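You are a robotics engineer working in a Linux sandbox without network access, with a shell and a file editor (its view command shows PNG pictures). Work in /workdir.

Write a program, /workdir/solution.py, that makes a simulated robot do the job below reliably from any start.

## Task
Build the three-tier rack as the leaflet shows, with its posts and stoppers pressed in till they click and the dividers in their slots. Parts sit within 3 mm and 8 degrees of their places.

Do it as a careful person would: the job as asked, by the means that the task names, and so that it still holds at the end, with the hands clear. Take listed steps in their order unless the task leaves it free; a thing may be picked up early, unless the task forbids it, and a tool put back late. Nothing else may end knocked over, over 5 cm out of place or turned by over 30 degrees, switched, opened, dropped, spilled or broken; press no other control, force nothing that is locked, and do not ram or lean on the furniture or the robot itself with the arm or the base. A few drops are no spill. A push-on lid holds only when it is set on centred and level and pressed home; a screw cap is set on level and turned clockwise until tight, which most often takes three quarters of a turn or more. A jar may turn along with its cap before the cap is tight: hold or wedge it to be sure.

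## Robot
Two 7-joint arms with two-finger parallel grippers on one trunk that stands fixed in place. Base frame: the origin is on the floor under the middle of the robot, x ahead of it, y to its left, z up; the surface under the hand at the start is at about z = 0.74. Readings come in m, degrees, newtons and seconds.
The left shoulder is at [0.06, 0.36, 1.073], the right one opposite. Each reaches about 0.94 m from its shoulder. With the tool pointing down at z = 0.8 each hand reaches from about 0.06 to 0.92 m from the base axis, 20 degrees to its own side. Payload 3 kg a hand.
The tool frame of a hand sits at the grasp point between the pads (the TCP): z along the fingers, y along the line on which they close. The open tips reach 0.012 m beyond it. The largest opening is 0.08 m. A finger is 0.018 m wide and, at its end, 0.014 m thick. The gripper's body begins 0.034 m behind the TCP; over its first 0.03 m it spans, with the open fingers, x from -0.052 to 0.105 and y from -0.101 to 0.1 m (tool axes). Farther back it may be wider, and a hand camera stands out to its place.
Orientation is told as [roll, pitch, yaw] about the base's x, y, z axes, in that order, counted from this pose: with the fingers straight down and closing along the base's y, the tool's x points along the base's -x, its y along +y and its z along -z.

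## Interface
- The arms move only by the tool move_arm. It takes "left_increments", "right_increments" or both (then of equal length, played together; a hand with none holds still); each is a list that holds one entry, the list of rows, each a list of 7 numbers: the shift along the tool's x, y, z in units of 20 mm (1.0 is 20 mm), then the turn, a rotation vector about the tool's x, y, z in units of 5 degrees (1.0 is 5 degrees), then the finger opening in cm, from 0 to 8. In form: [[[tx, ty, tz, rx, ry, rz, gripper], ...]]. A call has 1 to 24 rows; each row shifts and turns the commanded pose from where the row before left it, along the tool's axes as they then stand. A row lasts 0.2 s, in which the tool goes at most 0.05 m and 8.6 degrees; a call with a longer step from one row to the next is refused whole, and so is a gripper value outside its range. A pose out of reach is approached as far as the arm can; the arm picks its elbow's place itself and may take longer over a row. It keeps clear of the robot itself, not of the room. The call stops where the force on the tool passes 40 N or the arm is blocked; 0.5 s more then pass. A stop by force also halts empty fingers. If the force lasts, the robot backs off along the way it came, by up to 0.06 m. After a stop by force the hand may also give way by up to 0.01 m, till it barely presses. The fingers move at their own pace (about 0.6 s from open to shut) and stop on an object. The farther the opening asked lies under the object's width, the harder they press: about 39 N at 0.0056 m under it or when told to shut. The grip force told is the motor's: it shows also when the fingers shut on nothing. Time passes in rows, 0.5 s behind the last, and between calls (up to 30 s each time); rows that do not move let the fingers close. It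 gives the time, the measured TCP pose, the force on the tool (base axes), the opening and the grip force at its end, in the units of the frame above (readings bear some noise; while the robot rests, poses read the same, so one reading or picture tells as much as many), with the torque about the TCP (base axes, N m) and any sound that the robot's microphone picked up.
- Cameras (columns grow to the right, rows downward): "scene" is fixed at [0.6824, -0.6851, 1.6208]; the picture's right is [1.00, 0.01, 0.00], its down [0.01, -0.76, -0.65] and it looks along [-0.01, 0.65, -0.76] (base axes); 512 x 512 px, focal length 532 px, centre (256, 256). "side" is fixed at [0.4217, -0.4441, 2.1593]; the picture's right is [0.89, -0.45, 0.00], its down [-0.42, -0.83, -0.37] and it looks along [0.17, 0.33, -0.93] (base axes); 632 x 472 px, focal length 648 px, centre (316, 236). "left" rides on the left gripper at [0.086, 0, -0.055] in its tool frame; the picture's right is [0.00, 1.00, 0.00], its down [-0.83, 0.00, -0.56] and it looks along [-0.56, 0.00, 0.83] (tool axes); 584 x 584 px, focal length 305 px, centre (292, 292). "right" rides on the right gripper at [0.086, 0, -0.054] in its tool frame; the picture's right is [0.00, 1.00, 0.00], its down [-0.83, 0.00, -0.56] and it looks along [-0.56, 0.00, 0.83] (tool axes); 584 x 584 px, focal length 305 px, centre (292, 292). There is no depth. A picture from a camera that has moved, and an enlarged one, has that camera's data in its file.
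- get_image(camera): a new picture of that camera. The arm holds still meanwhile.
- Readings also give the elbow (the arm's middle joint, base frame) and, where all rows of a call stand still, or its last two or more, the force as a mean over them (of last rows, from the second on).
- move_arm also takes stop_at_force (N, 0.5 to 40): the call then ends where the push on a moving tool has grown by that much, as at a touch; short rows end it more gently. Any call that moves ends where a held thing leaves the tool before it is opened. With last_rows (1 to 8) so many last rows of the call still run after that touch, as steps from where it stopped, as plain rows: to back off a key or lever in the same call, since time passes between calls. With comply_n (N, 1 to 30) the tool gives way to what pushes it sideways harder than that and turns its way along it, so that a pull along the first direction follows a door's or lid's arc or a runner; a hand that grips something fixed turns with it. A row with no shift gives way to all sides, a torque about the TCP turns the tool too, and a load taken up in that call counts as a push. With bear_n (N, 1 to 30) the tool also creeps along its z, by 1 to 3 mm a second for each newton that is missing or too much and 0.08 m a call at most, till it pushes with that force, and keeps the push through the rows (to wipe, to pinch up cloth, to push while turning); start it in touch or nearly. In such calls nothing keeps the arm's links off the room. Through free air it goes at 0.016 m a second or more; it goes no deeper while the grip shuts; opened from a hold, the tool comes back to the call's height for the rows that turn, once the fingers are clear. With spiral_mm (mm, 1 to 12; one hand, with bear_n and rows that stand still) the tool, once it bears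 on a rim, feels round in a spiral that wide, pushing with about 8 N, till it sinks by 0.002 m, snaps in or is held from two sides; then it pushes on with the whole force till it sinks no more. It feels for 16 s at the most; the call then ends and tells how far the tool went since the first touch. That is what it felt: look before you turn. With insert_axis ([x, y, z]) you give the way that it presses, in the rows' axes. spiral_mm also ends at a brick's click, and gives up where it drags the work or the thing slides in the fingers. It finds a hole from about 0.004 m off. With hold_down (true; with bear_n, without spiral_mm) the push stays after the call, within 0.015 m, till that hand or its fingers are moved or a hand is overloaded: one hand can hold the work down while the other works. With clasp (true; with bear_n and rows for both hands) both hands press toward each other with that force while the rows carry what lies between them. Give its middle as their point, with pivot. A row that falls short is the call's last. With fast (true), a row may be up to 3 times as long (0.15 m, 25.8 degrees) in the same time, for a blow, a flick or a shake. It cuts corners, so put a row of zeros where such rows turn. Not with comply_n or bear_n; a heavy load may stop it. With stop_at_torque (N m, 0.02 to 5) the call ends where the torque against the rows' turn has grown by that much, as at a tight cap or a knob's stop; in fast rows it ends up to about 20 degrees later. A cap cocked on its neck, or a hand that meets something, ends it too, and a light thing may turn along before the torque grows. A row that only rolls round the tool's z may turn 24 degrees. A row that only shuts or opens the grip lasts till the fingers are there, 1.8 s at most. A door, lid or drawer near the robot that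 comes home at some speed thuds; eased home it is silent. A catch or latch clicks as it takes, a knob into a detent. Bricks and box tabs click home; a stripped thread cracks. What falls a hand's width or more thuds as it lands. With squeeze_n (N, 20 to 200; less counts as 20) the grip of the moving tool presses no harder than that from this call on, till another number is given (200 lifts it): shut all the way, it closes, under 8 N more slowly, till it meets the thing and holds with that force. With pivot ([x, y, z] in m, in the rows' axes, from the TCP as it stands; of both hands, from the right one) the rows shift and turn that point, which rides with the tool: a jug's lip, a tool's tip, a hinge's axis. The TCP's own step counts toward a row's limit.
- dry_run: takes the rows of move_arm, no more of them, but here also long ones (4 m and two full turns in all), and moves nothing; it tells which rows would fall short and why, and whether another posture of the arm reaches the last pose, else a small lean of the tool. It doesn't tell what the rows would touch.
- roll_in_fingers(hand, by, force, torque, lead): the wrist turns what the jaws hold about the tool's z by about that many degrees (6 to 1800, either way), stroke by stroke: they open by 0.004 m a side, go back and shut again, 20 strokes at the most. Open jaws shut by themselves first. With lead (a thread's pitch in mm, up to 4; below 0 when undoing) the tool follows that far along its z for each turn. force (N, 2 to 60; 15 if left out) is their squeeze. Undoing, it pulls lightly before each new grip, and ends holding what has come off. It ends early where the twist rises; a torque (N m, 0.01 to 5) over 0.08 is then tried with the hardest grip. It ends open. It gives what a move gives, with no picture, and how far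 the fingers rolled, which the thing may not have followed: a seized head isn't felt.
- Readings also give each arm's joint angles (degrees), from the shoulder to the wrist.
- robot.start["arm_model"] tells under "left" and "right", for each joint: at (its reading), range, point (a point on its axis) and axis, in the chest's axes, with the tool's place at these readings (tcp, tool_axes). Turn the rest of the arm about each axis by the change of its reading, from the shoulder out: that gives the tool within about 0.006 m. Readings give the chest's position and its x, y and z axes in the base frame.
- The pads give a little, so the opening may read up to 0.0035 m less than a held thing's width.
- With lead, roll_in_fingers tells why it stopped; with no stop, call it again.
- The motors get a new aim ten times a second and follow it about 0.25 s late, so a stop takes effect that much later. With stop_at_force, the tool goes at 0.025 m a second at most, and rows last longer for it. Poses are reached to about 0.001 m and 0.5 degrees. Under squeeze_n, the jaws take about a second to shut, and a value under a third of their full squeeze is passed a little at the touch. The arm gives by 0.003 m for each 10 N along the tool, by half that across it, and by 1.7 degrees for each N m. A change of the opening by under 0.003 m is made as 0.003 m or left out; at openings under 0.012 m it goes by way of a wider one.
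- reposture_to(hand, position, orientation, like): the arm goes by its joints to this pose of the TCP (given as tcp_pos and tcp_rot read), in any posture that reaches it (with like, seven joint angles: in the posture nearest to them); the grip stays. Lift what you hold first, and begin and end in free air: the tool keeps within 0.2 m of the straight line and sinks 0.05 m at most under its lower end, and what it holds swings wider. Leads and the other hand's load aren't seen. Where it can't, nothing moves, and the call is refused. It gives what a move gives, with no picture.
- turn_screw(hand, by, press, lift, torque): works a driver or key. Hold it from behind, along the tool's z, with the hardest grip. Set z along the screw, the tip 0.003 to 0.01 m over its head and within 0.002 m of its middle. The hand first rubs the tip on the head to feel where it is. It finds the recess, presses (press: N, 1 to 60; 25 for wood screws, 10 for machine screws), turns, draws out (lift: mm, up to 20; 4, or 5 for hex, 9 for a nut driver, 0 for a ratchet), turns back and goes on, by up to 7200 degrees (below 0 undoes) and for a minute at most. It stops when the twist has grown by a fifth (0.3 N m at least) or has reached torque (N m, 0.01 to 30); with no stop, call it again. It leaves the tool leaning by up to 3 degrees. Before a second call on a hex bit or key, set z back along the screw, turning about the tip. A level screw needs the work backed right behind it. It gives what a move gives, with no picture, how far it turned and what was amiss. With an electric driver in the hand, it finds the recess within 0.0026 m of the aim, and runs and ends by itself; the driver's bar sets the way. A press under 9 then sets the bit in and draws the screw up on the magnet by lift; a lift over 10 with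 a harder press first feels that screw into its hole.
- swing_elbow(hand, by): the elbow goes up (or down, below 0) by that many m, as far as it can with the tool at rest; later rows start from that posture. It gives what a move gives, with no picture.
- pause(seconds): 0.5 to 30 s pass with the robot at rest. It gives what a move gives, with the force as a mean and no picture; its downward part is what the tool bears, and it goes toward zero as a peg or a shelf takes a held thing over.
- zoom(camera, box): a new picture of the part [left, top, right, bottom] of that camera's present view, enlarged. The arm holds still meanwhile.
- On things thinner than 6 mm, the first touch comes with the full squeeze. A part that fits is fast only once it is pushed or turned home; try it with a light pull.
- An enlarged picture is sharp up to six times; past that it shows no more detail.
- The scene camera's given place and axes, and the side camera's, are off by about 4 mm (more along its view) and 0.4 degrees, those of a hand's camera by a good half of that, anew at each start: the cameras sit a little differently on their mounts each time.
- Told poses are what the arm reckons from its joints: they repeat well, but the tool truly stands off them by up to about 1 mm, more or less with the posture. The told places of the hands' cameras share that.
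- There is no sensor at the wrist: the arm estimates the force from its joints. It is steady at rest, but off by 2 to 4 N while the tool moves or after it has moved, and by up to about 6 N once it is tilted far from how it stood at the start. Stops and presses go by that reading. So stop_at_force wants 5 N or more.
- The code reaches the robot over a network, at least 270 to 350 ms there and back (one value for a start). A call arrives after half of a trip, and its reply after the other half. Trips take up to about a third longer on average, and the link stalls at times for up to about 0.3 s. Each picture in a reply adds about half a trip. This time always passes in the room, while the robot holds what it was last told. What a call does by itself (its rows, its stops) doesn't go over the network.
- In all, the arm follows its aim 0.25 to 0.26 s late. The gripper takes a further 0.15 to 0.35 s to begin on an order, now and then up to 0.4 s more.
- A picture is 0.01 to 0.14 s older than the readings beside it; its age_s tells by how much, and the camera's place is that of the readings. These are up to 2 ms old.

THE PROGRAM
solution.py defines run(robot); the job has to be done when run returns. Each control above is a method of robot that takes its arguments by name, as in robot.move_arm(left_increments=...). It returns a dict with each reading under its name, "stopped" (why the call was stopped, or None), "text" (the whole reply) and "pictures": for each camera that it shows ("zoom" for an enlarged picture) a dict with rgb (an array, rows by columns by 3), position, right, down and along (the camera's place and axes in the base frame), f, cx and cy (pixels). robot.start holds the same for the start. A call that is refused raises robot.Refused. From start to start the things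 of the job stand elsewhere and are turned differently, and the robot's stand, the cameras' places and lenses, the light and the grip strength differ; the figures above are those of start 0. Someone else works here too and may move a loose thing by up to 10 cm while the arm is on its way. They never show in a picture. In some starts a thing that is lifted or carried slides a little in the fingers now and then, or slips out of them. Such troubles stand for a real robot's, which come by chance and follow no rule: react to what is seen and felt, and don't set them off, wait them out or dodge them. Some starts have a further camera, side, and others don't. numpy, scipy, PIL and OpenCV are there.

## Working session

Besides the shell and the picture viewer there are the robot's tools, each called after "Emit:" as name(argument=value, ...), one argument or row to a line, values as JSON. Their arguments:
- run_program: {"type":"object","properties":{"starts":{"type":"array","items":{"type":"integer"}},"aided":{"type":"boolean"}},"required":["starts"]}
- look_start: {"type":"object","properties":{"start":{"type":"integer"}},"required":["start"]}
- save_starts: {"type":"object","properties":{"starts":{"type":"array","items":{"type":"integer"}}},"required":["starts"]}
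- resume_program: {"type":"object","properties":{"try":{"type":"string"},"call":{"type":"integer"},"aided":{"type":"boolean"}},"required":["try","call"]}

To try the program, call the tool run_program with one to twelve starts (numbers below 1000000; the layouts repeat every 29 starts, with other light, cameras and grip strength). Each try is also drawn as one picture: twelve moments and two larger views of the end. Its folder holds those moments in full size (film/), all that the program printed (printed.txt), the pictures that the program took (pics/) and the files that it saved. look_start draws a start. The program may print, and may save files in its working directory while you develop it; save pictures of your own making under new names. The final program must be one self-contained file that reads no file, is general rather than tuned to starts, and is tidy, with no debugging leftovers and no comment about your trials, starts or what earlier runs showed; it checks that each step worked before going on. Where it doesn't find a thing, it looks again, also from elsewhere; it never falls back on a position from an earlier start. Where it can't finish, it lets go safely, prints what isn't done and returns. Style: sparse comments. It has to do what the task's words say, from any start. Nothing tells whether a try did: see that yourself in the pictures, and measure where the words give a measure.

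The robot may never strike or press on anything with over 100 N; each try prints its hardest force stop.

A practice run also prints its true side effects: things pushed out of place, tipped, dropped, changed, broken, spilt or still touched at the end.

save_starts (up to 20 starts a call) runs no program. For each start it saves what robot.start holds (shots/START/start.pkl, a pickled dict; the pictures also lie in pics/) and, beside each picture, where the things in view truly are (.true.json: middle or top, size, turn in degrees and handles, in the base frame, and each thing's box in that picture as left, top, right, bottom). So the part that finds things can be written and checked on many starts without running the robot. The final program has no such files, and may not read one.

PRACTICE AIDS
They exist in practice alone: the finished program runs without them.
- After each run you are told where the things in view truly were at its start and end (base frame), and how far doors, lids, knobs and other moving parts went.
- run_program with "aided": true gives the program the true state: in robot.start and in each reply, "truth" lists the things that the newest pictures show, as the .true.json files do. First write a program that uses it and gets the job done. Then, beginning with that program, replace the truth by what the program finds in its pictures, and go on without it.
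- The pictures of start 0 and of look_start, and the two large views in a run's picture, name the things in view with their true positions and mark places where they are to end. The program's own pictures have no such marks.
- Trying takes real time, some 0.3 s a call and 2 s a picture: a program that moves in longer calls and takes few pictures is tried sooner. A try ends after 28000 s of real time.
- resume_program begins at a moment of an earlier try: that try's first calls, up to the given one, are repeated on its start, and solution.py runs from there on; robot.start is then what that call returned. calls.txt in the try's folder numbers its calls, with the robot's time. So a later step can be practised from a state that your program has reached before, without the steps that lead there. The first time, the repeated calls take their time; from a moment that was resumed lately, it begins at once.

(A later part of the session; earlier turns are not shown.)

Emit:
run_program(
  starts=[212,213,214,215,216,217,218,219,220,221,224,225],
)

```text
start 212: the program ran to its end; ended at 1127 s after 523 calls; force stops 0; side effects: none; picture: runs/045_start212/film.png
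truly, at the start (base frame, m): lavender rack tray middle [0.745, 0.001, 0.769], turned -176.0 degrees; pink rack tray middle [0.782, 0.277, 0.769], turned -89.0 degrees; teal rack tray middle [0.795, -0.253, 0.769], turned -89.0 degrees; yellow divider middle [0.631, -0.18, 0.769], turned -89.0 degrees; yellow divider middle [0.632, -0.232, 0.769], turned -89.0 degrees; yellow divider middle [0.632, -0.284, 0.769], turned -89.0 degrees; yellow divider middle [0.633, -0.336, 0.769], turned -89.0 degrees; white rack post middle [0.588, 0.365, 0.796], turned -179.0 degrees; white rack post middle [0.589, 0.313, 0.796], turned -179.0 degrees; white rack post middle [0.589, 0.261, 0.796], turned -179.0 degrees; white rack post middle [0.59, 0.209, 0.796], turned -179.0 degrees; white rack post middle [0.643, 0.366, 0.796], turned -179.0 degrees; white rack post middle [0.644, 0.314, 0.796], turned -179.0 degrees; white rack post middle [0.644, 0.262, 0.796], turned -179.0 degrees; white rack post middle [0.645, 0.21, 0.796], turned -179.0 degrees; white corner stopper middle [0.628, 0.147, 0.76], turned -151.0 degrees
truly, at the end (base frame, m): lavender rack tray middle [0.748, 0.001, 0.769], turned -177.0 degrees; pink rack tray middle [0.748, 0.001, 0.874], turned -177.0 degrees; teal rack tray middle [0.749, 0.002, 0.979], turned 3.0 degrees; yellow divider middle [0.779, 0.002, 0.773], turned -177.0 degrees; yellow divider middle [0.717, -0.001, 0.773], turned 3.0 degrees; yellow divider middle [0.779, 0.004, 0.983], turned -177.0 degrees; yellow divider middle [0.718, 0.0, 0.983], turned 3.0 degrees; white rack post middle [0.653, -0.073, 0.821], turned -178.0 degrees; white rack post middle [0.645, 0.065, 0.821], turned -176.0 degrees; white rack post middle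 [0.646, 0.065, 0.926], turned -178.0 degrees; white rack post middle [0.851, -0.063, 0.821], turned 124.0 degrees; white rack post middle [0.843, 0.075, 0.821], turned 106.0 degrees; white rack post middle [0.844, 0.076, 0.926], turned -86.0 degrees; white rack post middle [0.653, -0.073, 0.926], turned -177.0 degrees; white rack post middle [0.851, -0.062, 0.926], turned 155.0 degrees; white corner stopper middle [0.844, 0.076, 1.002], turned 129.0 degrees
The rack is built.

start 213: the program ran to its end; ended at 1140 s after 528 calls; force stops 0; side effects: none; picture: runs/045_start213/film.png
truly, at the start (base frame, m): lavender rack tray middle [0.785, -0.059, 0.769], turned 78.0 degrees; pink rack tray middle [0.8, 0.221, 0.769], turned -91.0 degrees; teal rack tray middle [0.857, -0.376, 0.769], turned 179.0 degrees; yellow divider middle [0.636, -0.231, 0.769], turned -91.0 degrees; yellow divider middle [0.635, -0.283, 0.769], turned -91.0 degrees; yellow divider middle [0.634, -0.335, 0.769], turned -91.0 degrees; yellow divider middle [0.633, -0.387, 0.769], turned -91.0 degrees; white rack post middle [0.608, 0.315, 0.796], turned 179.0 degrees; white rack post middle [0.607, 0.263, 0.796], turned 179.0 degrees; white rack post middle [0.606, 0.211, 0.796], turned 179.0 degrees; white rack post middle [0.606, 0.159, 0.796], turned 179.0 degrees; white rack post middle [0.663, 0.314, 0.796], turned 179.0 degrees; white rack post middle [0.662, 0.262, 0.796], turned 179.0 degrees; white rack post middle [0.661, 0.21, 0.796], turned 179.0 degrees; white rack post middle [0.661, 0.158, 0.796], turned 179.0 degrees; white corner stopper middle [0.566, -0.18, 0.76], turned 49.0 degrees
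truly, at the end (base frame, m): lavender rack tray middle [0.716, -0.044, 0.769], turned 89.0 degrees; pink rack tray middle [0.716, -0.044, 0.874], turned -91.0 degrees; teal rack tray middle [0.716, -0.044, 0.979], turned -91.0 degrees; yellow divider middle [0.715, -0.075, 0.773], turned -91.0 degrees; yellow divider middle [0.716, -0.013, 0.773], turned -91.0 degrees; yellow divider middle [0.715, -0.075, 0.983], turned -91.0 degrees; yellow divider middle [0.717, -0.013, 0.983], turned -91.0 degrees; white rack post middle [0.645, -0.141, 0.821], turned -177.0 degrees; white rack post middle [0.648, 0.057, 0.821], turned 177.0 degrees; white rack post middle [0.649, 0.057, 0.926], turned 176.0 degrees; white rack post middle [0.783, -0.144, 0.821], turned 180.0 degrees; white rack post middle [0.786, 0.054, 0.821], turned 178.0 degrees; white rack post middle [0.787, 0.054, 0.926], turned -168.0 degrees; white rack post middle [0.645, -0.141, 0.926], turned 176.0 degrees; white rack post middle [0.783, -0.144, 0.926], turned 180.0 degrees; white corner stopper middle [0.649, 0.056, 1.002], turned 115.0 degrees
Trying again, as the white stopper has turned in the fingers.
The rack is built.

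start 214: the program ran to its end; ended at 1179 s after 548 calls; force stops 0; side effects: none; picture: runs/045_start214/film.png
truly, at the start (base frame, m): lavender rack tray middle [0.783, -0.067, 0.769], turned -91.0 degrees; pink rack tray middle [0.813, 0.199, 0.769], turned 90.0 degrees; teal rack tray middle [0.822, -0.333, 0.769], turned -91.0 degrees; yellow divider middle [0.661, -0.254, 0.769], turned -91.0 degrees; yellow divider middle [0.66, -0.306, 0.769], turned -91.0 degrees; yellow divider middle [0.658, -0.358, 0.769], turned -91.0 degrees; yellow divider middle [0.657, -0.41, 0.769], turned -91.0 degrees; white rack post middle [0.636, 0.291, 0.796], turned 179.0 degrees; white rack post middle [0.635, 0.239, 0.796], turned 179.0 degrees; white rack post middle [0.634, 0.187, 0.796], turned 179.0 degrees; white rack post middle [0.633, 0.135, 0.796], turned 179.0 degrees; white rack post middle [0.691, 0.29, 0.796], turned 179.0 degrees; white rack post middle [0.69, 0.238, 0.796], turned 179.0 degrees; white rack post middle [0.689, 0.186, 0.796], turned 179.0 degrees; white rack post middle [0.688, 0.134, 0.796], turned 179.0 degrees; white corner stopper middle [0.675, 0.069, 0.76], turned -178.0 degrees
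truly, at the end (base frame, m): lavender rack tray middle [0.784, -0.066, 0.769], turned -92.0 degrees; pink rack tray middle [0.784, -0.066, 0.874], turned 88.0 degrees; teal rack tray middle [0.783, -0.065, 0.979], turned -92.0 degrees; yellow divider middle [0.783, -0.097, 0.773], turned -91.0 degrees; yellow divider middle [0.784, -0.035, 0.773], turned 88.0 degrees; yellow divider middle [0.783, -0.096, 0.983], turned 88.0 degrees; yellow divider middle [0.785, -0.034, 0.983], turned 88.0 degrees; white rack post middle [0.856, 0.031, 0.821], turned -154.0 degrees; white rack post middle [0.855, 0.031, 0.926], turned 132.0 degrees; white rack post middle [0.85, -0.167, 0.926], turned 177.0 degrees; white rack post middle [0.85, -0.167, 0.821], turned 178.0 degrees; white rack post middle [0.718, 0.034, 0.821], turned 177.0 degrees; white rack post middle [0.712, -0.163, 0.926], turned -93.0 degrees; white rack post middle [0.717, 0.035, 0.926], turned 177.0 degrees; white rack post middle [0.712, -0.163, 0.821], turned 178.0 degrees; white corner stopper middle [0.855, 0.032, 1.002], turned 130.0 degrees
Trying again, as the pink tray is not where it was.
The rack is built.

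start 215: the program ran to its end; ended at 1193 s after 535 calls; force stops 0; side effects: none; picture: runs/045_start215/film.png
truly, at the start (base frame, m): lavender rack tray middle [0.773, -0.015, 0.769], turned -80.0 degrees; pink rack tray middle [0.783, 0.265, 0.769], turned -90.0 degrees; teal rack tray middle [0.814, -0.357, 0.769], turned -177.0 degrees; yellow divider middle [0.627, -0.19, 0.769], turned -90.0 degrees; yellow divider middle [0.627, -0.242, 0.769], turned -90.0 degrees; yellow divider middle [0.627, -0.294, 0.769], turned -90.0 degrees; yellow divider middle [0.627, -0.346, 0.769], turned -90.0 degrees; white rack post middle [0.59, 0.355, 0.796], turned 180.0 degrees; white rack post middle [0.59, 0.303, 0.796], turned 180.0 degrees; white rack post middle [0.59, 0.251, 0.796], turned 180.0 degrees; white rack post middle [0.59, 0.199, 0.796], turned 180.0 degrees; white rack post middle [0.645, 0.355, 0.796], turned 180.0 degrees; white rack post middle [0.645, 0.303, 0.796], turned 180.0 degrees; white rack post middle [0.645, 0.251, 0.796], turned 180.0 degrees; white rack post middle [0.645, 0.199, 0.796], turned 180.0 degrees; white corner stopper middle [0.539, 0.199, 0.751], turned 179.0 degrees
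truly, at the end (base frame, m): lavender rack tray middle [0.774, -0.015, 0.769], turned -80.0 degrees; pink rack tray middle [0.775, -0.015, 0.874], turned -80.0 degrees; teal rack tray middle [0.775, -0.014, 0.979], turned -80.0 degrees; yellow divider middle [0.779, -0.045, 0.773], turned -80.0 degrees; yellow divider middle [0.769, 0.016, 0.773], turned 100.0 degrees; yellow divider middle [0.78, -0.045, 0.983], turned 100.0 degrees; yellow divider middle [0.77, 0.017, 0.983], turned 100.0 degrees; white rack post middle [0.825, 0.094, 0.821], turned -138.0 degrees; white rack post middle [0.723, -0.124, 0.926], turned -95.0 degrees; white rack post middle [0.826, 0.094, 0.926], turned -139.0 degrees; white rack post middle [0.859, -0.101, 0.821], turned 130.0 degrees; white rack post middle [0.723, -0.124, 0.821], turned -173.0 degrees; white rack post middle [0.689, 0.071, 0.821], turned 174.0 degrees; white rack post middle [0.69, 0.071, 0.926], turned 176.0 degrees; white rack post middle [0.859, -0.101, 0.926], turned 129.0 degrees; white corner stopper middle [0.827, 0.095, 1.002], turned -128.0 degrees
Trying again, as the white stopper is not where it was.
The rack is built.

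start 216: the program ran to its end; ended at 1040 s after 494 calls; force stops 0; side effects: none; picture: runs/045_start216/film.png
truly, at the start (base frame, m): lavender rack tray middle [0.805, -0.124, 0.769], turned -92.0 degrees; pink rack tray middle [0.788, 0.148, 0.769], turned -89.0 degrees; teal rack tray middle [0.801, -0.382, 0.769], turned -89.0 degrees; yellow divider middle [0.637, -0.309, 0.769], turned -89.0 degrees; yellow divider middle [0.638, -0.361, 0.769], turned -89.0 degrees; yellow divider middle [0.638, -0.413, 0.769], turned -89.0 degrees; yellow divider middle [0.639, -0.464, 0.769], turned -89.0 degrees; white rack post middle [0.594, 0.236, 0.796], turned -179.0 degrees; white rack post middle [0.595, 0.184, 0.796], turned -179.0 degrees; white rack post middle [0.595, 0.132, 0.796], turned -179.0 degrees; white rack post middle [0.596, 0.08, 0.796], turned -179.0 degrees; white rack post middle [0.649, 0.237, 0.796], turned -179.0 degrees; white rack post middle [0.65, 0.185, 0.796], turned -179.0 degrees; white rack post middle [0.65, 0.133, 0.796], turned -179.0 degrees; white rack post middle [0.651, 0.081, 0.796], turned -179.0 degrees; white corner stopper middle [0.61, 0.041, 0.76], turned -94.0 degrees
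truly, at the end (base frame, m): lavender rack tray middle [0.711, -0.117, 0.769], turned -89.0 degrees; pink rack tray middle [0.712, -0.118, 0.874], turned -89.0 degrees; teal rack tray middle [0.712, -0.118, 0.979], turned -89.0 degrees; yellow divider middle [0.712, -0.148, 0.773], turned -89.0 degrees; yellow divider middle [0.711, -0.086, 0.773], turned -89.0 degrees; yellow divider middle [0.713, -0.148, 0.983], turned -89.0 degrees; yellow divider middle [0.712, -0.087, 0.983], turned -89.0 degrees; white rack post middle [0.641, -0.019, 0.821], turned -179.0 degrees; white rack post middle [0.644, -0.217, 0.926], turned 122.0 degrees; white rack post middle [0.782, -0.216, 0.926], turned -178.0 degrees; white rack post middle [0.781, -0.215, 0.821], turned 179.0 degrees; white rack post middle [0.779, -0.017, 0.821], turned -165.0 degrees; white rack post middle [0.78, -0.018, 0.926], turned -179.0 degrees; white rack post middle [0.642, -0.019, 0.926], turned 177.0 degrees; white rack post middle [0.643, -0.217, 0.821], turned -176.0 degrees; white corner stopper middle [0.78, -0.018, 1.002], turned 50.0 degrees
Trying again, as the white stopper has turned in the fingers.
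The rack is built.

start 217: the program ran to its end; ended at 1050 s after 483 calls; force stops 0; side effects: none; picture: runs/045_start217/film.png
truly, at the start (base frame, m): lavender rack tray middle [0.768, -0.006, 0.769], turned -88.0 degrees; pink rack tray middle [0.802, 0.254, 0.769], turned 99.0 degrees; teal rack tray middle [0.788, -0.307, 0.769], turned -91.0 degrees; yellow divider middle [0.626, -0.229, 0.769], turned -91.0 degrees; yellow divider middle [0.626, -0.281, 0.769], turned -91.0 degrees; yellow divider middle [0.625, -0.333, 0.769], turned -91.0 degrees; yellow divider middle [0.624, -0.385, 0.769], turned -91.0 degrees; white rack post middle [0.599, 0.317, 0.796], turned 179.0 degrees; white rack post middle [0.598, 0.265, 0.796], turned 179.0 degrees; white rack post middle [0.597, 0.213, 0.796], turned 179.0 degrees; white rack post middle [0.596, 0.161, 0.796], turned 179.0 degrees; white rack post middle [0.654, 0.316, 0.796], turned 179.0 degrees; white rack post middle [0.653, 0.264, 0.796], turned 179.0 degrees; white rack post middle [0.652, 0.212, 0.796], turned 179.0 degrees; white rack post middle [0.651, 0.16, 0.796], turned 179.0 degrees; white corner stopper middle [0.634, -0.191, 0.76], turned -100.0 degrees
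truly, at the end (base frame, m): lavender rack tray middle [0.769, -0.005, 0.769], turned -88.0 degrees; pink rack tray middle [0.769, -0.005, 0.874], turned 92.0 degrees; teal rack tray middle [0.77, -0.004, 0.979], turned -88.0 degrees; yellow divider middle [0.77, -0.036, 0.773], turned -88.0 degrees; yellow divider middle [0.767, 0.026, 0.773], turned 92.0 degrees; yellow divider middle [0.771, -0.035, 0.983], turned 92.0 degrees; yellow divider middle [0.768, 0.027, 0.983], turned 92.0 degrees; white rack post middle [0.703, -0.106, 0.821], turned -163.0 degrees; white rack post middle [0.835, 0.096, 0.926], turned -73.0 degrees; white rack post middle [0.704, -0.106, 0.926], turned -161.0 degrees; white rack post middle [0.841, -0.102, 0.821], turned -177.0 degrees; white rack post middle [0.834, 0.096, 0.821], turned -151.0 degrees; white rack post middle [0.696, 0.091, 0.821], turned -176.0 degrees; white rack post middle [0.697, 0.091, 0.926], turned 180.0 degrees; white rack post middle [0.842, -0.102, 0.926], turned -164.0 degrees; white corner stopper middle [0.704, -0.106, 1.002], turned -68.0 degrees
The rack is built.

start 218: the program ran to its end; ended at 1102 s after 512 calls; force stops 0; side effects: none; picture: runs/045_start218/film.png
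truly, at the start (base frame, m): lavender rack tray middle [0.742, -0.076, 0.769], turned -95.0 degrees; pink rack tray middle [0.795, 0.204, 0.769], turned -91.0 degrees; teal rack tray middle [0.798, -0.343, 0.769], turned -91.0 degrees; yellow divider middle [0.637, -0.264, 0.769], turned -91.0 degrees; yellow divider middle [0.636, -0.316, 0.769], turned -91.0 degrees; yellow divider middle [0.635, -0.368, 0.769], turned -91.0 degrees; yellow divider middle [0.633, -0.42, 0.769], turned -91.0 degrees; white rack post middle [0.612, 0.281, 0.796], turned 179.0 degrees; white rack post middle [0.61, 0.229, 0.796], turned 179.0 degrees; white rack post middle [0.609, 0.177, 0.796], turned 179.0 degrees; white rack post middle [0.608, 0.125, 0.796], turned 179.0 degrees; white rack post middle [0.667, 0.28, 0.796], turned 179.0 degrees; white rack post middle [0.665, 0.228, 0.796], turned 179.0 degrees; white rack post middle [0.664, 0.176, 0.796], turned 179.0 degrees; white rack post middle [0.663, 0.124, 0.796], turned 179.0 degrees; white corner stopper middle [0.854, -0.114, 0.76], turned -77.0 degrees
truly, at the end (base frame, m): lavender rack tray middle [0.741, -0.075, 0.769], turned -95.0 degrees; pink rack tray middle [0.742, -0.075, 0.874], turned -95.0 degrees; teal rack tray middle [0.742, -0.075, 0.979], turned -95.0 degrees; yellow divider middle [0.738, -0.106, 0.773], turned -95.0 degrees; yellow divider middle [0.743, -0.044, 0.773], turned -95.0 degrees; yellow divider middle [0.74, -0.106, 0.983], turned -95.0 degrees; yellow divider middle [0.745, -0.044, 0.983], turned -95.0 degrees; white rack post middle [0.818, 0.018, 0.821], turned 119.0 degrees; white rack post middle [0.818, 0.018, 0.926], turned -81.0 degrees; white rack post middle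 [0.665, -0.168, 0.926], turned -170.0 degrees; white rack post middle [0.802, -0.179, 0.821], turned 175.0 degrees; white rack post middle [0.664, -0.168, 0.821], turned -173.0 degrees; white rack post middle [0.68, 0.029, 0.821], turned 176.0 degrees; white rack post middle [0.681, 0.029, 0.926], turned 171.0 degrees; white rack post middle [0.802, -0.179, 0.926], turned 175.0 degrees; white corner stopper middle [0.681, 0.029, 1.002], turned 132.0 degrees
The rack is built.

start 219: the program ran to its end; ended at 1379 s after 648 calls; force stops 1, the hardest at 40 N; side effects: none; picture: runs/045_start219/film.png
truly, at the start (base frame, m): lavender rack tray middle [0.747, -0.048, 0.769], turned -89.0 degrees; pink rack tray middle [0.79, 0.228, 0.769], turned 89.0 degrees; teal rack tray middle [0.801, -0.325, 0.769], turned 85.0 degrees; yellow divider middle [0.632, -0.239, 0.769], turned -89.0 degrees; yellow divider middle [0.632, -0.291, 0.769], turned -89.0 degrees; yellow divider middle [0.633, -0.343, 0.769], turned -89.0 degrees; yellow divider middle [0.634, -0.395, 0.769], turned -89.0 degrees; white rack post middle [0.588, 0.305, 0.796], turned -179.0 degrees; white rack post middle [0.588, 0.253, 0.796], turned -179.0 degrees; white rack post middle [0.589, 0.201, 0.796], turned -179.0 degrees; white rack post middle [0.59, 0.149, 0.796], turned -179.0 degrees; white rack post middle [0.643, 0.306, 0.796], turned -179.0 degrees; white rack post middle [0.643, 0.254, 0.796], turned -179.0 degrees; white rack post middle [0.644, 0.202, 0.796], turned -179.0 degrees; white rack post middle [0.645, 0.15, 0.796], turned -179.0 degrees; white corner stopper middle [0.549, 0.038, 0.753], turned 155.0 degrees
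truly, at the end (base frame, m): lavender rack tray middle [0.711, -0.012, 0.769], turned -88.0 degrees; pink rack tray middle [0.711, -0.013, 0.874], turned 91.0 degrees; teal rack tray middle [0.712, -0.013, 0.979], turned 91.0 degrees; yellow divider middle [0.712, -0.043, 0.773], turned -88.0 degrees; yellow divider middle [0.71, 0.019, 0.773], turned -88.0 degrees; yellow divider middle [0.713, -0.045, 0.983], turned -89.0 degrees; yellow divider middle [0.711, 0.017, 0.983], turned -89.0 degrees; white rack post middle [0.645, -0.113, 0.821], turned -160.0 degrees; white rack post middle [0.64, 0.085, 0.821], turned -177.0 degrees; white rack post middle [0.645, -0.114, 0.926], turned -160.0 degrees; white rack post middle [0.783, -0.11, 0.821], turned -178.0 degrees; white rack post middle [0.778, 0.088, 0.821], turned 88.0 degrees; white rack post middle [0.778, 0.088, 0.926], turned -87.0 degrees; white rack post middle [0.64, 0.084, 0.926], turned -179.0 degrees; white rack post middle [0.783, -0.11, 0.926], turned 155.0 degrees; white corner stopper middle [0.778, 0.087, 1.002], turned 117.0 degrees
Trying again, as the white stopper does not lie as it seemed.
Trying again, as the white post has slid down to its pin.
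Trying again, as the white post slipped out.
Trying again, as the white stopper has turned in the fingers.
The rack is built.

start 220: the program ran to its end; ended at 1165 s after 516 calls; force stops 0; side effects: none; picture: runs/045_start220/film.png
truly, at the start (base frame, m): lavender rack tray middle [0.703, -0.024, 0.769], turned -92.0 degrees; pink rack tray middle [0.851, 0.275, 0.769], turned 5.0 degrees; teal rack tray middle [0.843, -0.384, 0.769], turned 15.0 degrees; yellow divider middle [0.636, -0.243, 0.769], turned -89.0 degrees; yellow divider middle [0.636, -0.295, 0.769], turned -89.0 degrees; yellow divider middle [0.637, -0.347, 0.769], turned -89.0 degrees; yellow divider middle [0.637, -0.399, 0.769], turned -89.0 degrees; white rack post middle [0.593, 0.302, 0.796], turned -179.0 degrees; white rack post middle [0.594, 0.25, 0.796], turned -179.0 degrees; white rack post middle [0.594, 0.198, 0.796], turned -179.0 degrees; white rack post middle [0.595, 0.146, 0.796], turned -179.0 degrees; white rack post middle [0.648, 0.302, 0.796], turned -179.0 degrees; white rack post middle [0.649, 0.25, 0.796], turned -179.0 degrees; white rack post middle [0.649, 0.198, 0.796], turned -179.0 degrees; white rack post middle [0.65, 0.146, 0.796], turned -179.0 degrees; white corner stopper middle [0.859, 0.033, 0.76], turned 75.0 degrees
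truly, at the end (base frame, m): lavender rack tray middle [0.71, 0.001, 0.769], turned -98.0 degrees; pink rack tray middle [0.71, 0.002, 0.874], turned -98.0 degrees; teal rack tray middle [0.711, 0.003, 0.979], turned 82.0 degrees; yellow divider middle [0.705, -0.03, 0.773], turned -98.0 degrees; yellow divider middle [0.715, 0.033, 0.773], turned -98.0 degrees; yellow divider middle [0.706, -0.029, 0.983], turned -98.0 degrees; yellow divider middle [0.715, 0.033, 0.983], turned -98.0 degrees; white rack post middle [0.793, 0.09, 0.821], turned 172.0 degrees; white rack post middle [0.656, 0.109, 0.821], turned 173.0 degrees; white rack post middle [0.657, 0.11, 0.926], turned 173.0 degrees; white rack post middle [0.764, -0.106, 0.926], turned 158.0 degrees; white rack post middle [0.628, -0.087, 0.821], turned 171.0 degrees; white rack post middle [0.793, 0.09, 0.926], turned -174.0 degrees; white rack post middle [0.628, -0.086, 0.926], turned 173.0 degrees; white rack post middle [0.764, -0.106, 0.821], turned 173.0 degrees; white corner stopper middle [0.628, -0.085, 1.002], turned -132.0 degrees
Trying again, as the teal tray is not where it was.
The rack is built.

start 221: the program ran to its end; ended at 1192 s after 540 calls; force stops 1, the hardest at 40 N; side effects: none; picture: runs/045_start221/film.png
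truly, at the start (base frame, m): lavender rack tray middle [0.813, -0.053, 0.769], turned 13.0 degrees; pink rack tray middle [0.837, 0.183, 0.769], turned -91.0 degrees; teal rack tray middle [0.837, -0.347, 0.769], turned -91.0 degrees; yellow divider middle [0.675, -0.27, 0.769], turned -91.0 degrees; yellow divider middle [0.674, -0.322, 0.769], turned -91.0 degrees; yellow divider middle [0.673, -0.374, 0.769], turned -91.0 degrees; yellow divider middle [0.673, -0.426, 0.769], turned -91.0 degrees; white rack post middle [0.646, 0.276, 0.796], turned 179.0 degrees; white rack post middle [0.645, 0.224, 0.796], turned 179.0 degrees; white rack post middle [0.644, 0.172, 0.796], turned 179.0 degrees; white rack post middle [0.643, 0.12, 0.796], turned 179.0 degrees; white rack post middle [0.701, 0.275, 0.796], turned 179.0 degrees; white rack post middle [0.7, 0.223, 0.796], turned 179.0 degrees; white rack post middle [0.699, 0.171, 0.796], turned 179.0 degrees; white rack post middle [0.698, 0.119, 0.796], turned 179.0 degrees; white corner stopper middle [0.581, -0.132, 0.75], turned -173.0 degrees
truly, at the end (base frame, m): lavender rack tray middle [0.757, -0.081, 0.769], turned 89.0 degrees; pink rack tray middle [0.757, -0.081, 0.874], turned -91.0 degrees; teal rack tray middle [0.758, -0.081, 0.979], turned -91.0 degrees; yellow divider middle [0.756, -0.113, 0.773], turned -91.0 degrees; yellow divider middle [0.757, -0.05, 0.773], turned -91.0 degrees; yellow divider middle [0.758, -0.112, 0.983], turned -91.0 degrees; yellow divider middle [0.758, -0.049, 0.983], turned -91.0 degrees; white rack post middle [0.827, 0.017, 0.821], turned 123.0 degrees; white rack post middle [0.689, 0.018, 0.821], turned 177.0 degrees; white rack post middle [0.687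, -0.179, 0.926], turned -161.0 degrees; white rack post middle [0.824, -0.181, 0.821], turned 178.0 degrees; white rack post middle [0.686, -0.18, 0.821], turned 177.0 degrees; white rack post middle [0.827, 0.017, 0.926], turned -77.0 degrees; white rack post middle [0.689, 0.019, 0.926], turned 178.0 degrees; white rack post middle [0.825, -0.181, 0.926], turned 165.0 degrees; white corner stopper middle [0.688, -0.179, 1.002], turned -42.0 degrees
Trying again, as the white stopper has turned in the fingers.
The rack is built.

start 224: the program ran to its end; ended at 1403 s after 632 calls; force stops 0; side effects: none; picture: runs/045_start224/film.png
truly, at the start (base frame, m): lavender rack tray middle [0.876, -0.106, 0.769], turned 170.0 degrees; pink rack tray middle [0.883, 0.215, 0.769], turned -90.0 degrees; teal rack tray middle [0.928, -0.371, 0.769], turned -175.0 degrees; yellow divider middle [0.727, -0.24, 0.769], turned -90.0 degrees; yellow divider middle [0.727, -0.292, 0.769], turned -90.0 degrees; yellow divider middle [0.727, -0.344, 0.769], turned -90.0 degrees; yellow divider middle [0.727, -0.396, 0.769], turned -90.0 degrees; white rack post middle [0.69, 0.305, 0.796], turned 180.0 degrees; white rack post middle [0.69, 0.253, 0.796], turned 180.0 degrees; white rack post middle [0.69, 0.201, 0.796], turned 180.0 degrees; white rack post middle [0.69, 0.149, 0.796], turned 180.0 degrees; white rack post middle [0.745, 0.305, 0.796], turned 180.0 degrees; white rack post middle [0.745, 0.253, 0.796], turned 180.0 degrees; white rack post middle [0.745, 0.201, 0.796], turned 180.0 degrees; white rack post middle [0.745, 0.149, 0.796], turned 180.0 degrees; white corner stopper middle [0.735, 0.115, 0.76], turned -6.0 degrees
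truly, at the end (base frame, m): lavender rack tray middle [0.796, -0.014, 0.769], turned -91.0 degrees; pink rack tray middle [0.796, -0.014, 0.874], turned -91.0 degrees; teal rack tray middle [0.795, -0.014, 0.979], turned -91.0 degrees; yellow divider middle [0.795, -0.045, 0.773], turned -91.0 degrees; yellow divider middle [0.797, 0.017, 0.773], turned -91.0 degrees; yellow divider middle [0.794, -0.045, 0.983], turned -91.0 degrees; yellow divider middle [0.796, 0.017, 0.983], turned 89.0 degrees; white rack post middle [0.866, 0.084, 0.821], turned -153.0 degrees; white rack post middle [0.728, 0.086, 0.821], turned 179.0 degrees; white rack post middle [0.863, -0.114, 0.926], turned 177.0 degrees; white rack post middle [0.863, -0.114, 0.821], turned 134.0 degrees; white rack post middle [0.725, -0.112, 0.821], turned 178.0 degrees; white rack post middle [0.866, 0.084, 0.926], turned -167.0 degrees; white rack post middle [0.725, -0.112, 0.926], turned -168.0 degrees; white rack post middle [0.728, 0.086, 0.926], turned -180.0 degrees; white corner stopper middle [0.724, -0.112, 1.002], turned -169.0 degrees
Trying again, as the white stopper does not lie as it seemed.
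Trying again, as the white stopper slipped out.
Trying again, as no stopper can be brought to its place.
Trying again, as no stopper can be brought to its place.
Trying again, as no stopper can be brought to its place.
Trying again, as no stopper can be brought to its place.
Trying again, as no stopper can be brought to its place.
Trying again, as no stopper can be brought to its place.
Trying again, as no stopper can be brought to its place.
Trying again, as no stopper can be brought to its place.
Trying again, as no stopper can be brought to its place.
The rack is not finished, as no stopper can be brought to its place. Still missing: a stopper on the teal tray.

start 225: the program ran to its end; ended at 1029 s after 482 calls; force stops 0; side effects: none; picture: runs/045_start225/film.png
truly, at the start (base frame, m): lavender rack tray middle [0.745, -0.15, 0.769], turned -90.0 degrees; pink rack tray middle [0.783, 0.115, 0.769], turned -90.0 degrees; teal rack tray middle [0.828, -0.475, 0.769], turned -172.0 degrees; yellow divider middle [0.627, -0.34, 0.769], turned -90.0 degrees; yellow divider middle [0.627, -0.392, 0.769], turned -90.0 degrees; yellow divider middle [0.627, -0.444, 0.769], turned -90.0 degrees; yellow divider middle [0.627, -0.496, 0.769], turned -90.0 degrees; white rack post middle [0.59, 0.205, 0.796], turned 180.0 degrees; white rack post middle [0.59, 0.153, 0.796], turned 180.0 degrees; white rack post middle [0.59, 0.101, 0.796], turned 180.0 degrees; white rack post middle [0.59, 0.049, 0.796], turned 180.0 degrees; white rack post middle [0.645, 0.205, 0.796], turned 180.0 degrees; white rack post middle [0.645, 0.153, 0.796], turned 180.0 degrees; white rack post middle [0.645, 0.101, 0.796], turned 180.0 degrees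; white rack post middle [0.645, 0.049, 0.796], turned 180.0 degrees; white corner stopper middle [0.894, -0.142, 0.75], turned -30.0 degrees
truly, at the end (base frame, m): lavender rack tray middle [0.749, -0.149, 0.769], turned -90.0 degrees; pink rack tray middle [0.75, -0.148, 0.874], turned -90.0 degrees; teal rack tray middle [0.75, -0.148, 0.979], turned -90.0 degrees; yellow divider middle [0.749, -0.179, 0.773], turned -90.0 degrees; yellow divider middle [0.749, -0.118, 0.773], turned -90.0 degrees; yellow divider middle [0.75, -0.179, 0.983], turned -90.0 degrees; yellow divider middle [0.75, -0.117, 0.983], turned -90.0 degrees; white rack post middle [0.68, -0.05, 0.821], turned 178.0 degrees; white rack post middle [0.681, -0.247, 0.926], turned 165.0 degrees; white rack post middle [0.818, -0.05, 0.821], turned 134.0 degrees; white rack post middle [0.818, -0.248, 0.821], turned -178.0 degrees; white rack post middle [0.68, -0.049, 0.926], turned 180.0 degrees; white rack post middle [0.818, -0.049, 0.926], turned -180.0 degrees; white rack post middle [0.819, -0.247, 0.926], turned -180.0 degrees; white rack post middle [0.68, -0.248, 0.821], turned -179.0 degrees; white corner stopper middle [0.681, -0.049, 1.002], turned 124.0 degrees
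The rack is built.
```

```bash
cd /workdir && ls && ls runs | tail -20 && grep -v '^      t' runs/045_start224/log.txt | tail -60
```

```text
bak
benches.pkl
build.sh
dev.py
e1.py
jt.py
lib0.py
log.txt
mode.sh
mont.py
mv.sh
pics
probe1.py
probe2.py
probe3.py
probe4.py
probe5.py
probe6.py
runs
shots
solution.py
src
start0
sub.py
t1.py
t_178.py
t_193.py
t_a.py
t_col.py
t_dbg.py
t_dbg2.py
t_drag.py
t_edges.py
t_faint.py
t_find.py
t_fit.py
t_fix.py
t_free.py
t_gr.py
t_grips.py
t_ik.py
t_in.py
t_insp.py
t_insp2.py
t_leaf.py
t_map.py
t_miss.py
t_move.py
t_multi.py
t_newb.py
t_nw.py
t_plan.py
t_post.py
t_res.py
t_ring.py
t_room.py
t_shape.py
t_slips.py
t_slot.py
t_stop.py
t_tilt.py
t_track.py
t_unused.py
t_why.py
t_x.py
t_z.py
tab.py
vis.py
041_start209
041_start210
041_start211
041_start222
041_start223
042_start223
043_start223
044_start223
045_start212
045_start213
045_start214
045_start215
045_start216
045_start217
045_start218
045_start219
045_start220
045_start221
045_start224
045_start225
work free white stopper 16 [(9.4, [-30.0, 0.0]), (9.4, [-29.0, -7.8]), (9.4, [-26.0, -15.0]), (9.4, [-20.0, 0.0]), (9.4, [-29.0, 7.8]), (9.4, [-19.3, -5.2]), (9.4, [-21.2, -21.2]), (9.5, [-26.0, 15.0])]
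STEP stopper teal [0.866  0.0821 0.9848]
give room white stopper None
work free white stopper 16 [(9.4, [-30.0, 0.0]), (9.4, [-29.0, -7.8]), (9.4, [-26.0, -15.0]), (9.4, [-20.0, 0.0]), (9.4, [-29.0, 7.8]), (9.4, [-19.3, -5.2]), (9.4, [-21.2, -21.2]), (9.5, [-26.0, 15.0])]
TROUBLE no stopper can be brought to its place 
give room white stopper None
work free white stopper 16 [(9.4, [-30.0, 0.0]), (9.4, [-29.0, -7.8]), (9.4, [-26.0, -15.0]), (9.4, [-20.0, 0.0]), (9.4, [-29.0, 7.8]), (9.4, [-19.3, -5.2]), (9.4, [-21.2, -21.2]), (9.5, [-26.0, 15.0])]
STEP stopper teal [0.866  0.0821 0.9848]
give room white stopper None
work free white stopper 16 [(9.4, [-30.0, 0.0]), (9.4, [-29.0, -7.8]), (9.4, [-26.0, -15.0]), (9.4, [-20.0, 0.0]), (9.4, [-29.0, 7.8]), (9.4, [-19.3, -5.2]), (9.4, [-21.2, -21.2]), (9.5, [-26.0, 15.0])]
TROUBLE no stopper can be brought to its place 
give room white stopper None
work free white stopper 16 [(9.4, [-30.0, 0.0]), (9.4, [-29.0, -7.8]), (9.4, [-26.0, -15.0]), (9.4, [-20.0, 0.0]), (9.4, [-29.0, 7.8]), (9.4, [-19.3, -5.2]), (9.4, [-21.2, -21.2]), (9.5, [-26.0, 15.0])]
STEP stopper teal [0.866  0.0821 0.9848]
give room white stopper None
work free white stopper 16 [(9.4, [-30.0, 0.0]), (9.4, [-29.0, -7.8]), (9.4, [-26.0, -15.0]), (9.4, [-20.0, 0.0]), (9.4, [-29.0, 7.8]), (9.4, [-19.3, -5.2]), (9.4, [-21.2, -21.2]), (9.5, [-26.0, 15.0])]
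TROUBLE no stopper can be brought to its place 
   picture v063_review
   confirm lavender tray 0.87 moved [0.3, 1.8, 0.3] lean 0 turn -0.1
   confirm white stopper 0.66 moved [-0.3, 0.4, 1.3] lean 90 turn 1.8
give room white stopper None
work free white stopper 20 [(9.4, [-30.0, 0.0]), (9.4, [-29.0, -7.8]), (9.4, [-26.0, -15.0]), (9.4, [-19.3, -5.2]), (9.4, [-20.0, 0.0]), (9.4, [-17.3, -10.0]), (9.4, [-29.0, 7.8]), (9.4, [-19.3, 5.2])]
STEP stopper teal [0.8665 0.0838 0.985 ]
give room white stopper None
work free white stopper 20 [(9.4, [-30.0, 0.0]), (9.4, [-29.0, -7.8]), (9.4, [-26.0, -15.0]), (9.4, [-19.3, -5.2]), (9.4, [-20.0, 0.0]), (9.4, [-17.3, -10.0]), (9.4, [-29.0, 7.8]), (9.4, [-19.3, 5.2])]
TROUBLE no stopper can be brought to its place 
give room white stopper None
work free white stopper 20 [(9.4, [-30.0, 0.0]), (9.4, [-29.0, -7.8]), (9.4, [-26.0, -15.0]), (9.4, [-19.3, -5.2]), (9.4, [-20.0, 0.0]), (9.4, [-17.3, -10.0]), (9.4, [-29.0, 7.8]), (9.4, [-19.3, 5.2])]
STEP stopper teal [0.8665 0.0838 0.985 ]
give room white stopper None
work free white stopper 20 [(9.4, [-30.0, 0.0]), (9.4, [-29.0, -7.8]), (9.4, [-26.0, -15.0]), (9.4, [-19.3, -5.2]), (9.4, [-20.0, 0.0]), (9.4, [-17.3, -10.0]), (9.4, [-29.0, 7.8]), (9.4, [-19.3, 5.2])]
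TROUBLE no stopper can be brought to its place 
give room white stopper None
work free white stopper 20 [(9.4, [-30.0, 0.0]), (9.4, [-29.0, -7.8]), (9.4, [-26.0, -15.0]), (9.4, [-19.3, -5.2]), (9.4, [-20.0, 0.0]), (9.4, [-17.3, -10.0]), (9.4, [-29.0, 7.8]), (9.4, [-19.3, 5.2])]
STEP stopper teal [0.8665 0.0838 0.985 ]
give room white stopper None
work free white stopper 20 [(9.4, [-30.0, 0.0]), (9.4, [-29.0, -7.8]), (9.4, [-26.0, -15.0]), (9.4, [-19.3, -5.2]), (9.4, [-20.0, 0.0]), (9.4, [-17.3, -10.0]), (9.4, [-29.0, 7.8]), (9.4, [-19.3, 5.2])]
TROUBLE no stopper can be brought to its place 
   picture v064_review
   confirm lavender tray 0.88 moved [-0.0, 0.1, -0.2] lean 0 turn -0.0
   confirm white stopper 0.67 moved [-0.1, 0.3, 0.5] lean 88 turn -2.0
give room white stopper None
work free white stopper 20 [(9.4, [-30.0, 0.0]), (9.4, [-29.0, -7.8]), (9.4, [-26.0, -15.0]), (9.4, [-19.3, -5.2]), (9.4, [-20.0, 0.0]), (9.4, [-17.3, -10.0]), (9.4, [-29.0, 7.8]), (9.4, [-21.2, -21.2])]
STEP stopper teal [0.8666 0.084  0.9847]
give room white stopper None
work free white stopper 20 [(9.4, [-30.0, 0.0]), (9.4, [-29.0, -7.8]), (9.4, [-26.0, -15.0]), (9.4, [-19.3, -5.2]), (9.4, [-20.0, 0.0]), (9.4, [-17.3, -10.0]), (9.4, [-29.0, 7.8]), (9.4, [-21.2, -21.2])]
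TROUBLE no stopper can be brought to its place 
give room white stopper None
work free white stopper 20 [(9.4, [-30.0, 0.0]), (9.4, [-29.0, -7.8]), (9.4, [-26.0, -15.0]), (9.4, [-19.3, -5.2]), (9.4, [-20.0, 0.0]), (9.4, [-17.3, -10.0]), (9.4, [-29.0, 7.8]), (9.4, [-21.2, -21.2])]
STEP stopper teal [0.8666 0.084  0.9847]
give room white stopper None
work free white stopper 20 [(9.4, [-30.0, 0.0]), (9.4, [-29.0, -7.8]), (9.4, [-26.0, -15.0]), (9.4, [-19.3, -5.2]), (9.4, [-20.0, 0.0]), (9.4, [-17.3, -10.0]), (9.4, [-29.0, 7.8]), (9.4, [-21.2, -21.2])]
TROUBLE no stopper can be brought to its place 
give room white stopper None
work free white stopper 20 [(9.4, [-30.0, 0.0]), (9.4, [-29.0, -7.8]), (9.4, [-26.0, -15.0]), (9.4, [-19.3, -5.2]), (9.4, [-20.0, 0.0]), (9.4, [-17.3, -10.0]), (9.4, [-29.0, 7.8]), (9.4, [-21.2, -21.2])]
STEP stopper teal [0.8666 0.084  0.9847]
give room white stopper None
work free white stopper 20 [(9.4, [-30.0, 0.0]), (9.4, [-29.0, -7.8]), (9.4, [-26.0, -15.0]), (9.4, [-19.3, -5.2]), (9.4, [-20.0, 0.0]), (9.4, [-17.3, -10.0]), (9.4, [-29.0, 7.8]), (9.4, [-21.2, -21.2])]
TROUBLE no stopper can be brought to its place 
GIVEUP no stopper can be brought to its place
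```

```bash
cd /workdir && for s in 219 221; do echo == $s; grep -n 'passed its limit' runs/045_start$s/log.txt | cut -c1-400; done; wc -l src/*; ls runs/045_start224 | head -80
```

```text
== 219
573:      t889 l (0.6426 0.2021 0.8204 -44.7 0.3 0.0) err [-0.3, -0.0, -0.0] [0.2, 0.3, -0.0] F [-3.0, -0.5, -2.1] w 0.0181 q [15, 31, 0, 115, -1, 34, -29]  stopped in row 1 (left hand): the force on the tool passed its limit at 40 N (the readings are from after the  stops so far: 1, the hardest at 40 N
== 221
190:      t300 l (0.6463 0.2747 0.8203 -120.3 0.0 21.9) err [0.4, -0.3, 0.2] [-0.2, 0.0, -0.1] F [-1.4, -0.1, -1.1] w 0.0177 q [14, 29, -4, 120, -40, 29, -74]  stopped in row 1 (left hand): the force on the tool passed its limit at 40 N (the readings are from after the  stops so far: 1, the hardest at 40 N
   163 src/10_geometry.py
    68 src/15_dev.py
   274 src/20_vision.py
   428 src/30_bench.py
   329 src/40_arm.py
   314 src/50_planning.py
   905 src/60_job.py
  2481 total
calls.txt
film
film.png
insp013.pkl
insp014.pkl
insp017.pkl
insp021.pkl
insp023.pkl
insp025.pkl
insp027.pkl
insp029.pkl
insp033.pkl
insp035.pkl
insp037.pkl
insp039.pkl
insp041.pkl
insp044.pkl
insp047.pkl
insp052.pkl
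insp056.pkl
insp057.pkl
insp062.pkl
job0036.pkl
job0293.pkl
job0334.pkl
job0414.pkl
job0467.pkl
job0514.pkl
job0545.pkl
job0578.pkl
job0662.pkl
job0710.pkl
job0758.pkl
job0792.pkl
job0842.pkl
job0871.pkl
job0908.pkl
job1023.pkl
job1132.pkl
job1301.pkl
log.txt
pics
printed.txt
search049_1.pkl
search057_1.pkl
solution.py
trouble0161.pkl
trouble0947.pkl
trouble1301.pkl
trouble1338.pkl
trouble1380.pkl
v001_at_stopper.jpg
v002_at_stopper.jpg
v003_at_stopper.jpg
v004_at_stopper.jpg
v005_at_stopper.jpg
v006_at_stopper.jpg
v007_at_stopper.jpg
v008_at_stopper.jpg
v009_at_stopper.jpg
v010_at_tray.jpg
v011_at_tray.jpg
v012_at_divider.jpg
v013_insp_divider.jpg
v014_insp_divider.jpg
v015_done_divider.jpg
v016_at_divider.jpg
v017_insp_divider.jpg
v018_done_divider.jpg
v019_review.jpg
v020_at_post.jpg
v021_insp_post.jpg
v022_at_post.jpg
v023_insp_post.jpg
v024_at_post.jpg
v025_insp_post.jpg
v026_at_post.jpg
v027_insp_post.jpg
v028_at_tray.jpg
v029_insp_tray.jpg
```

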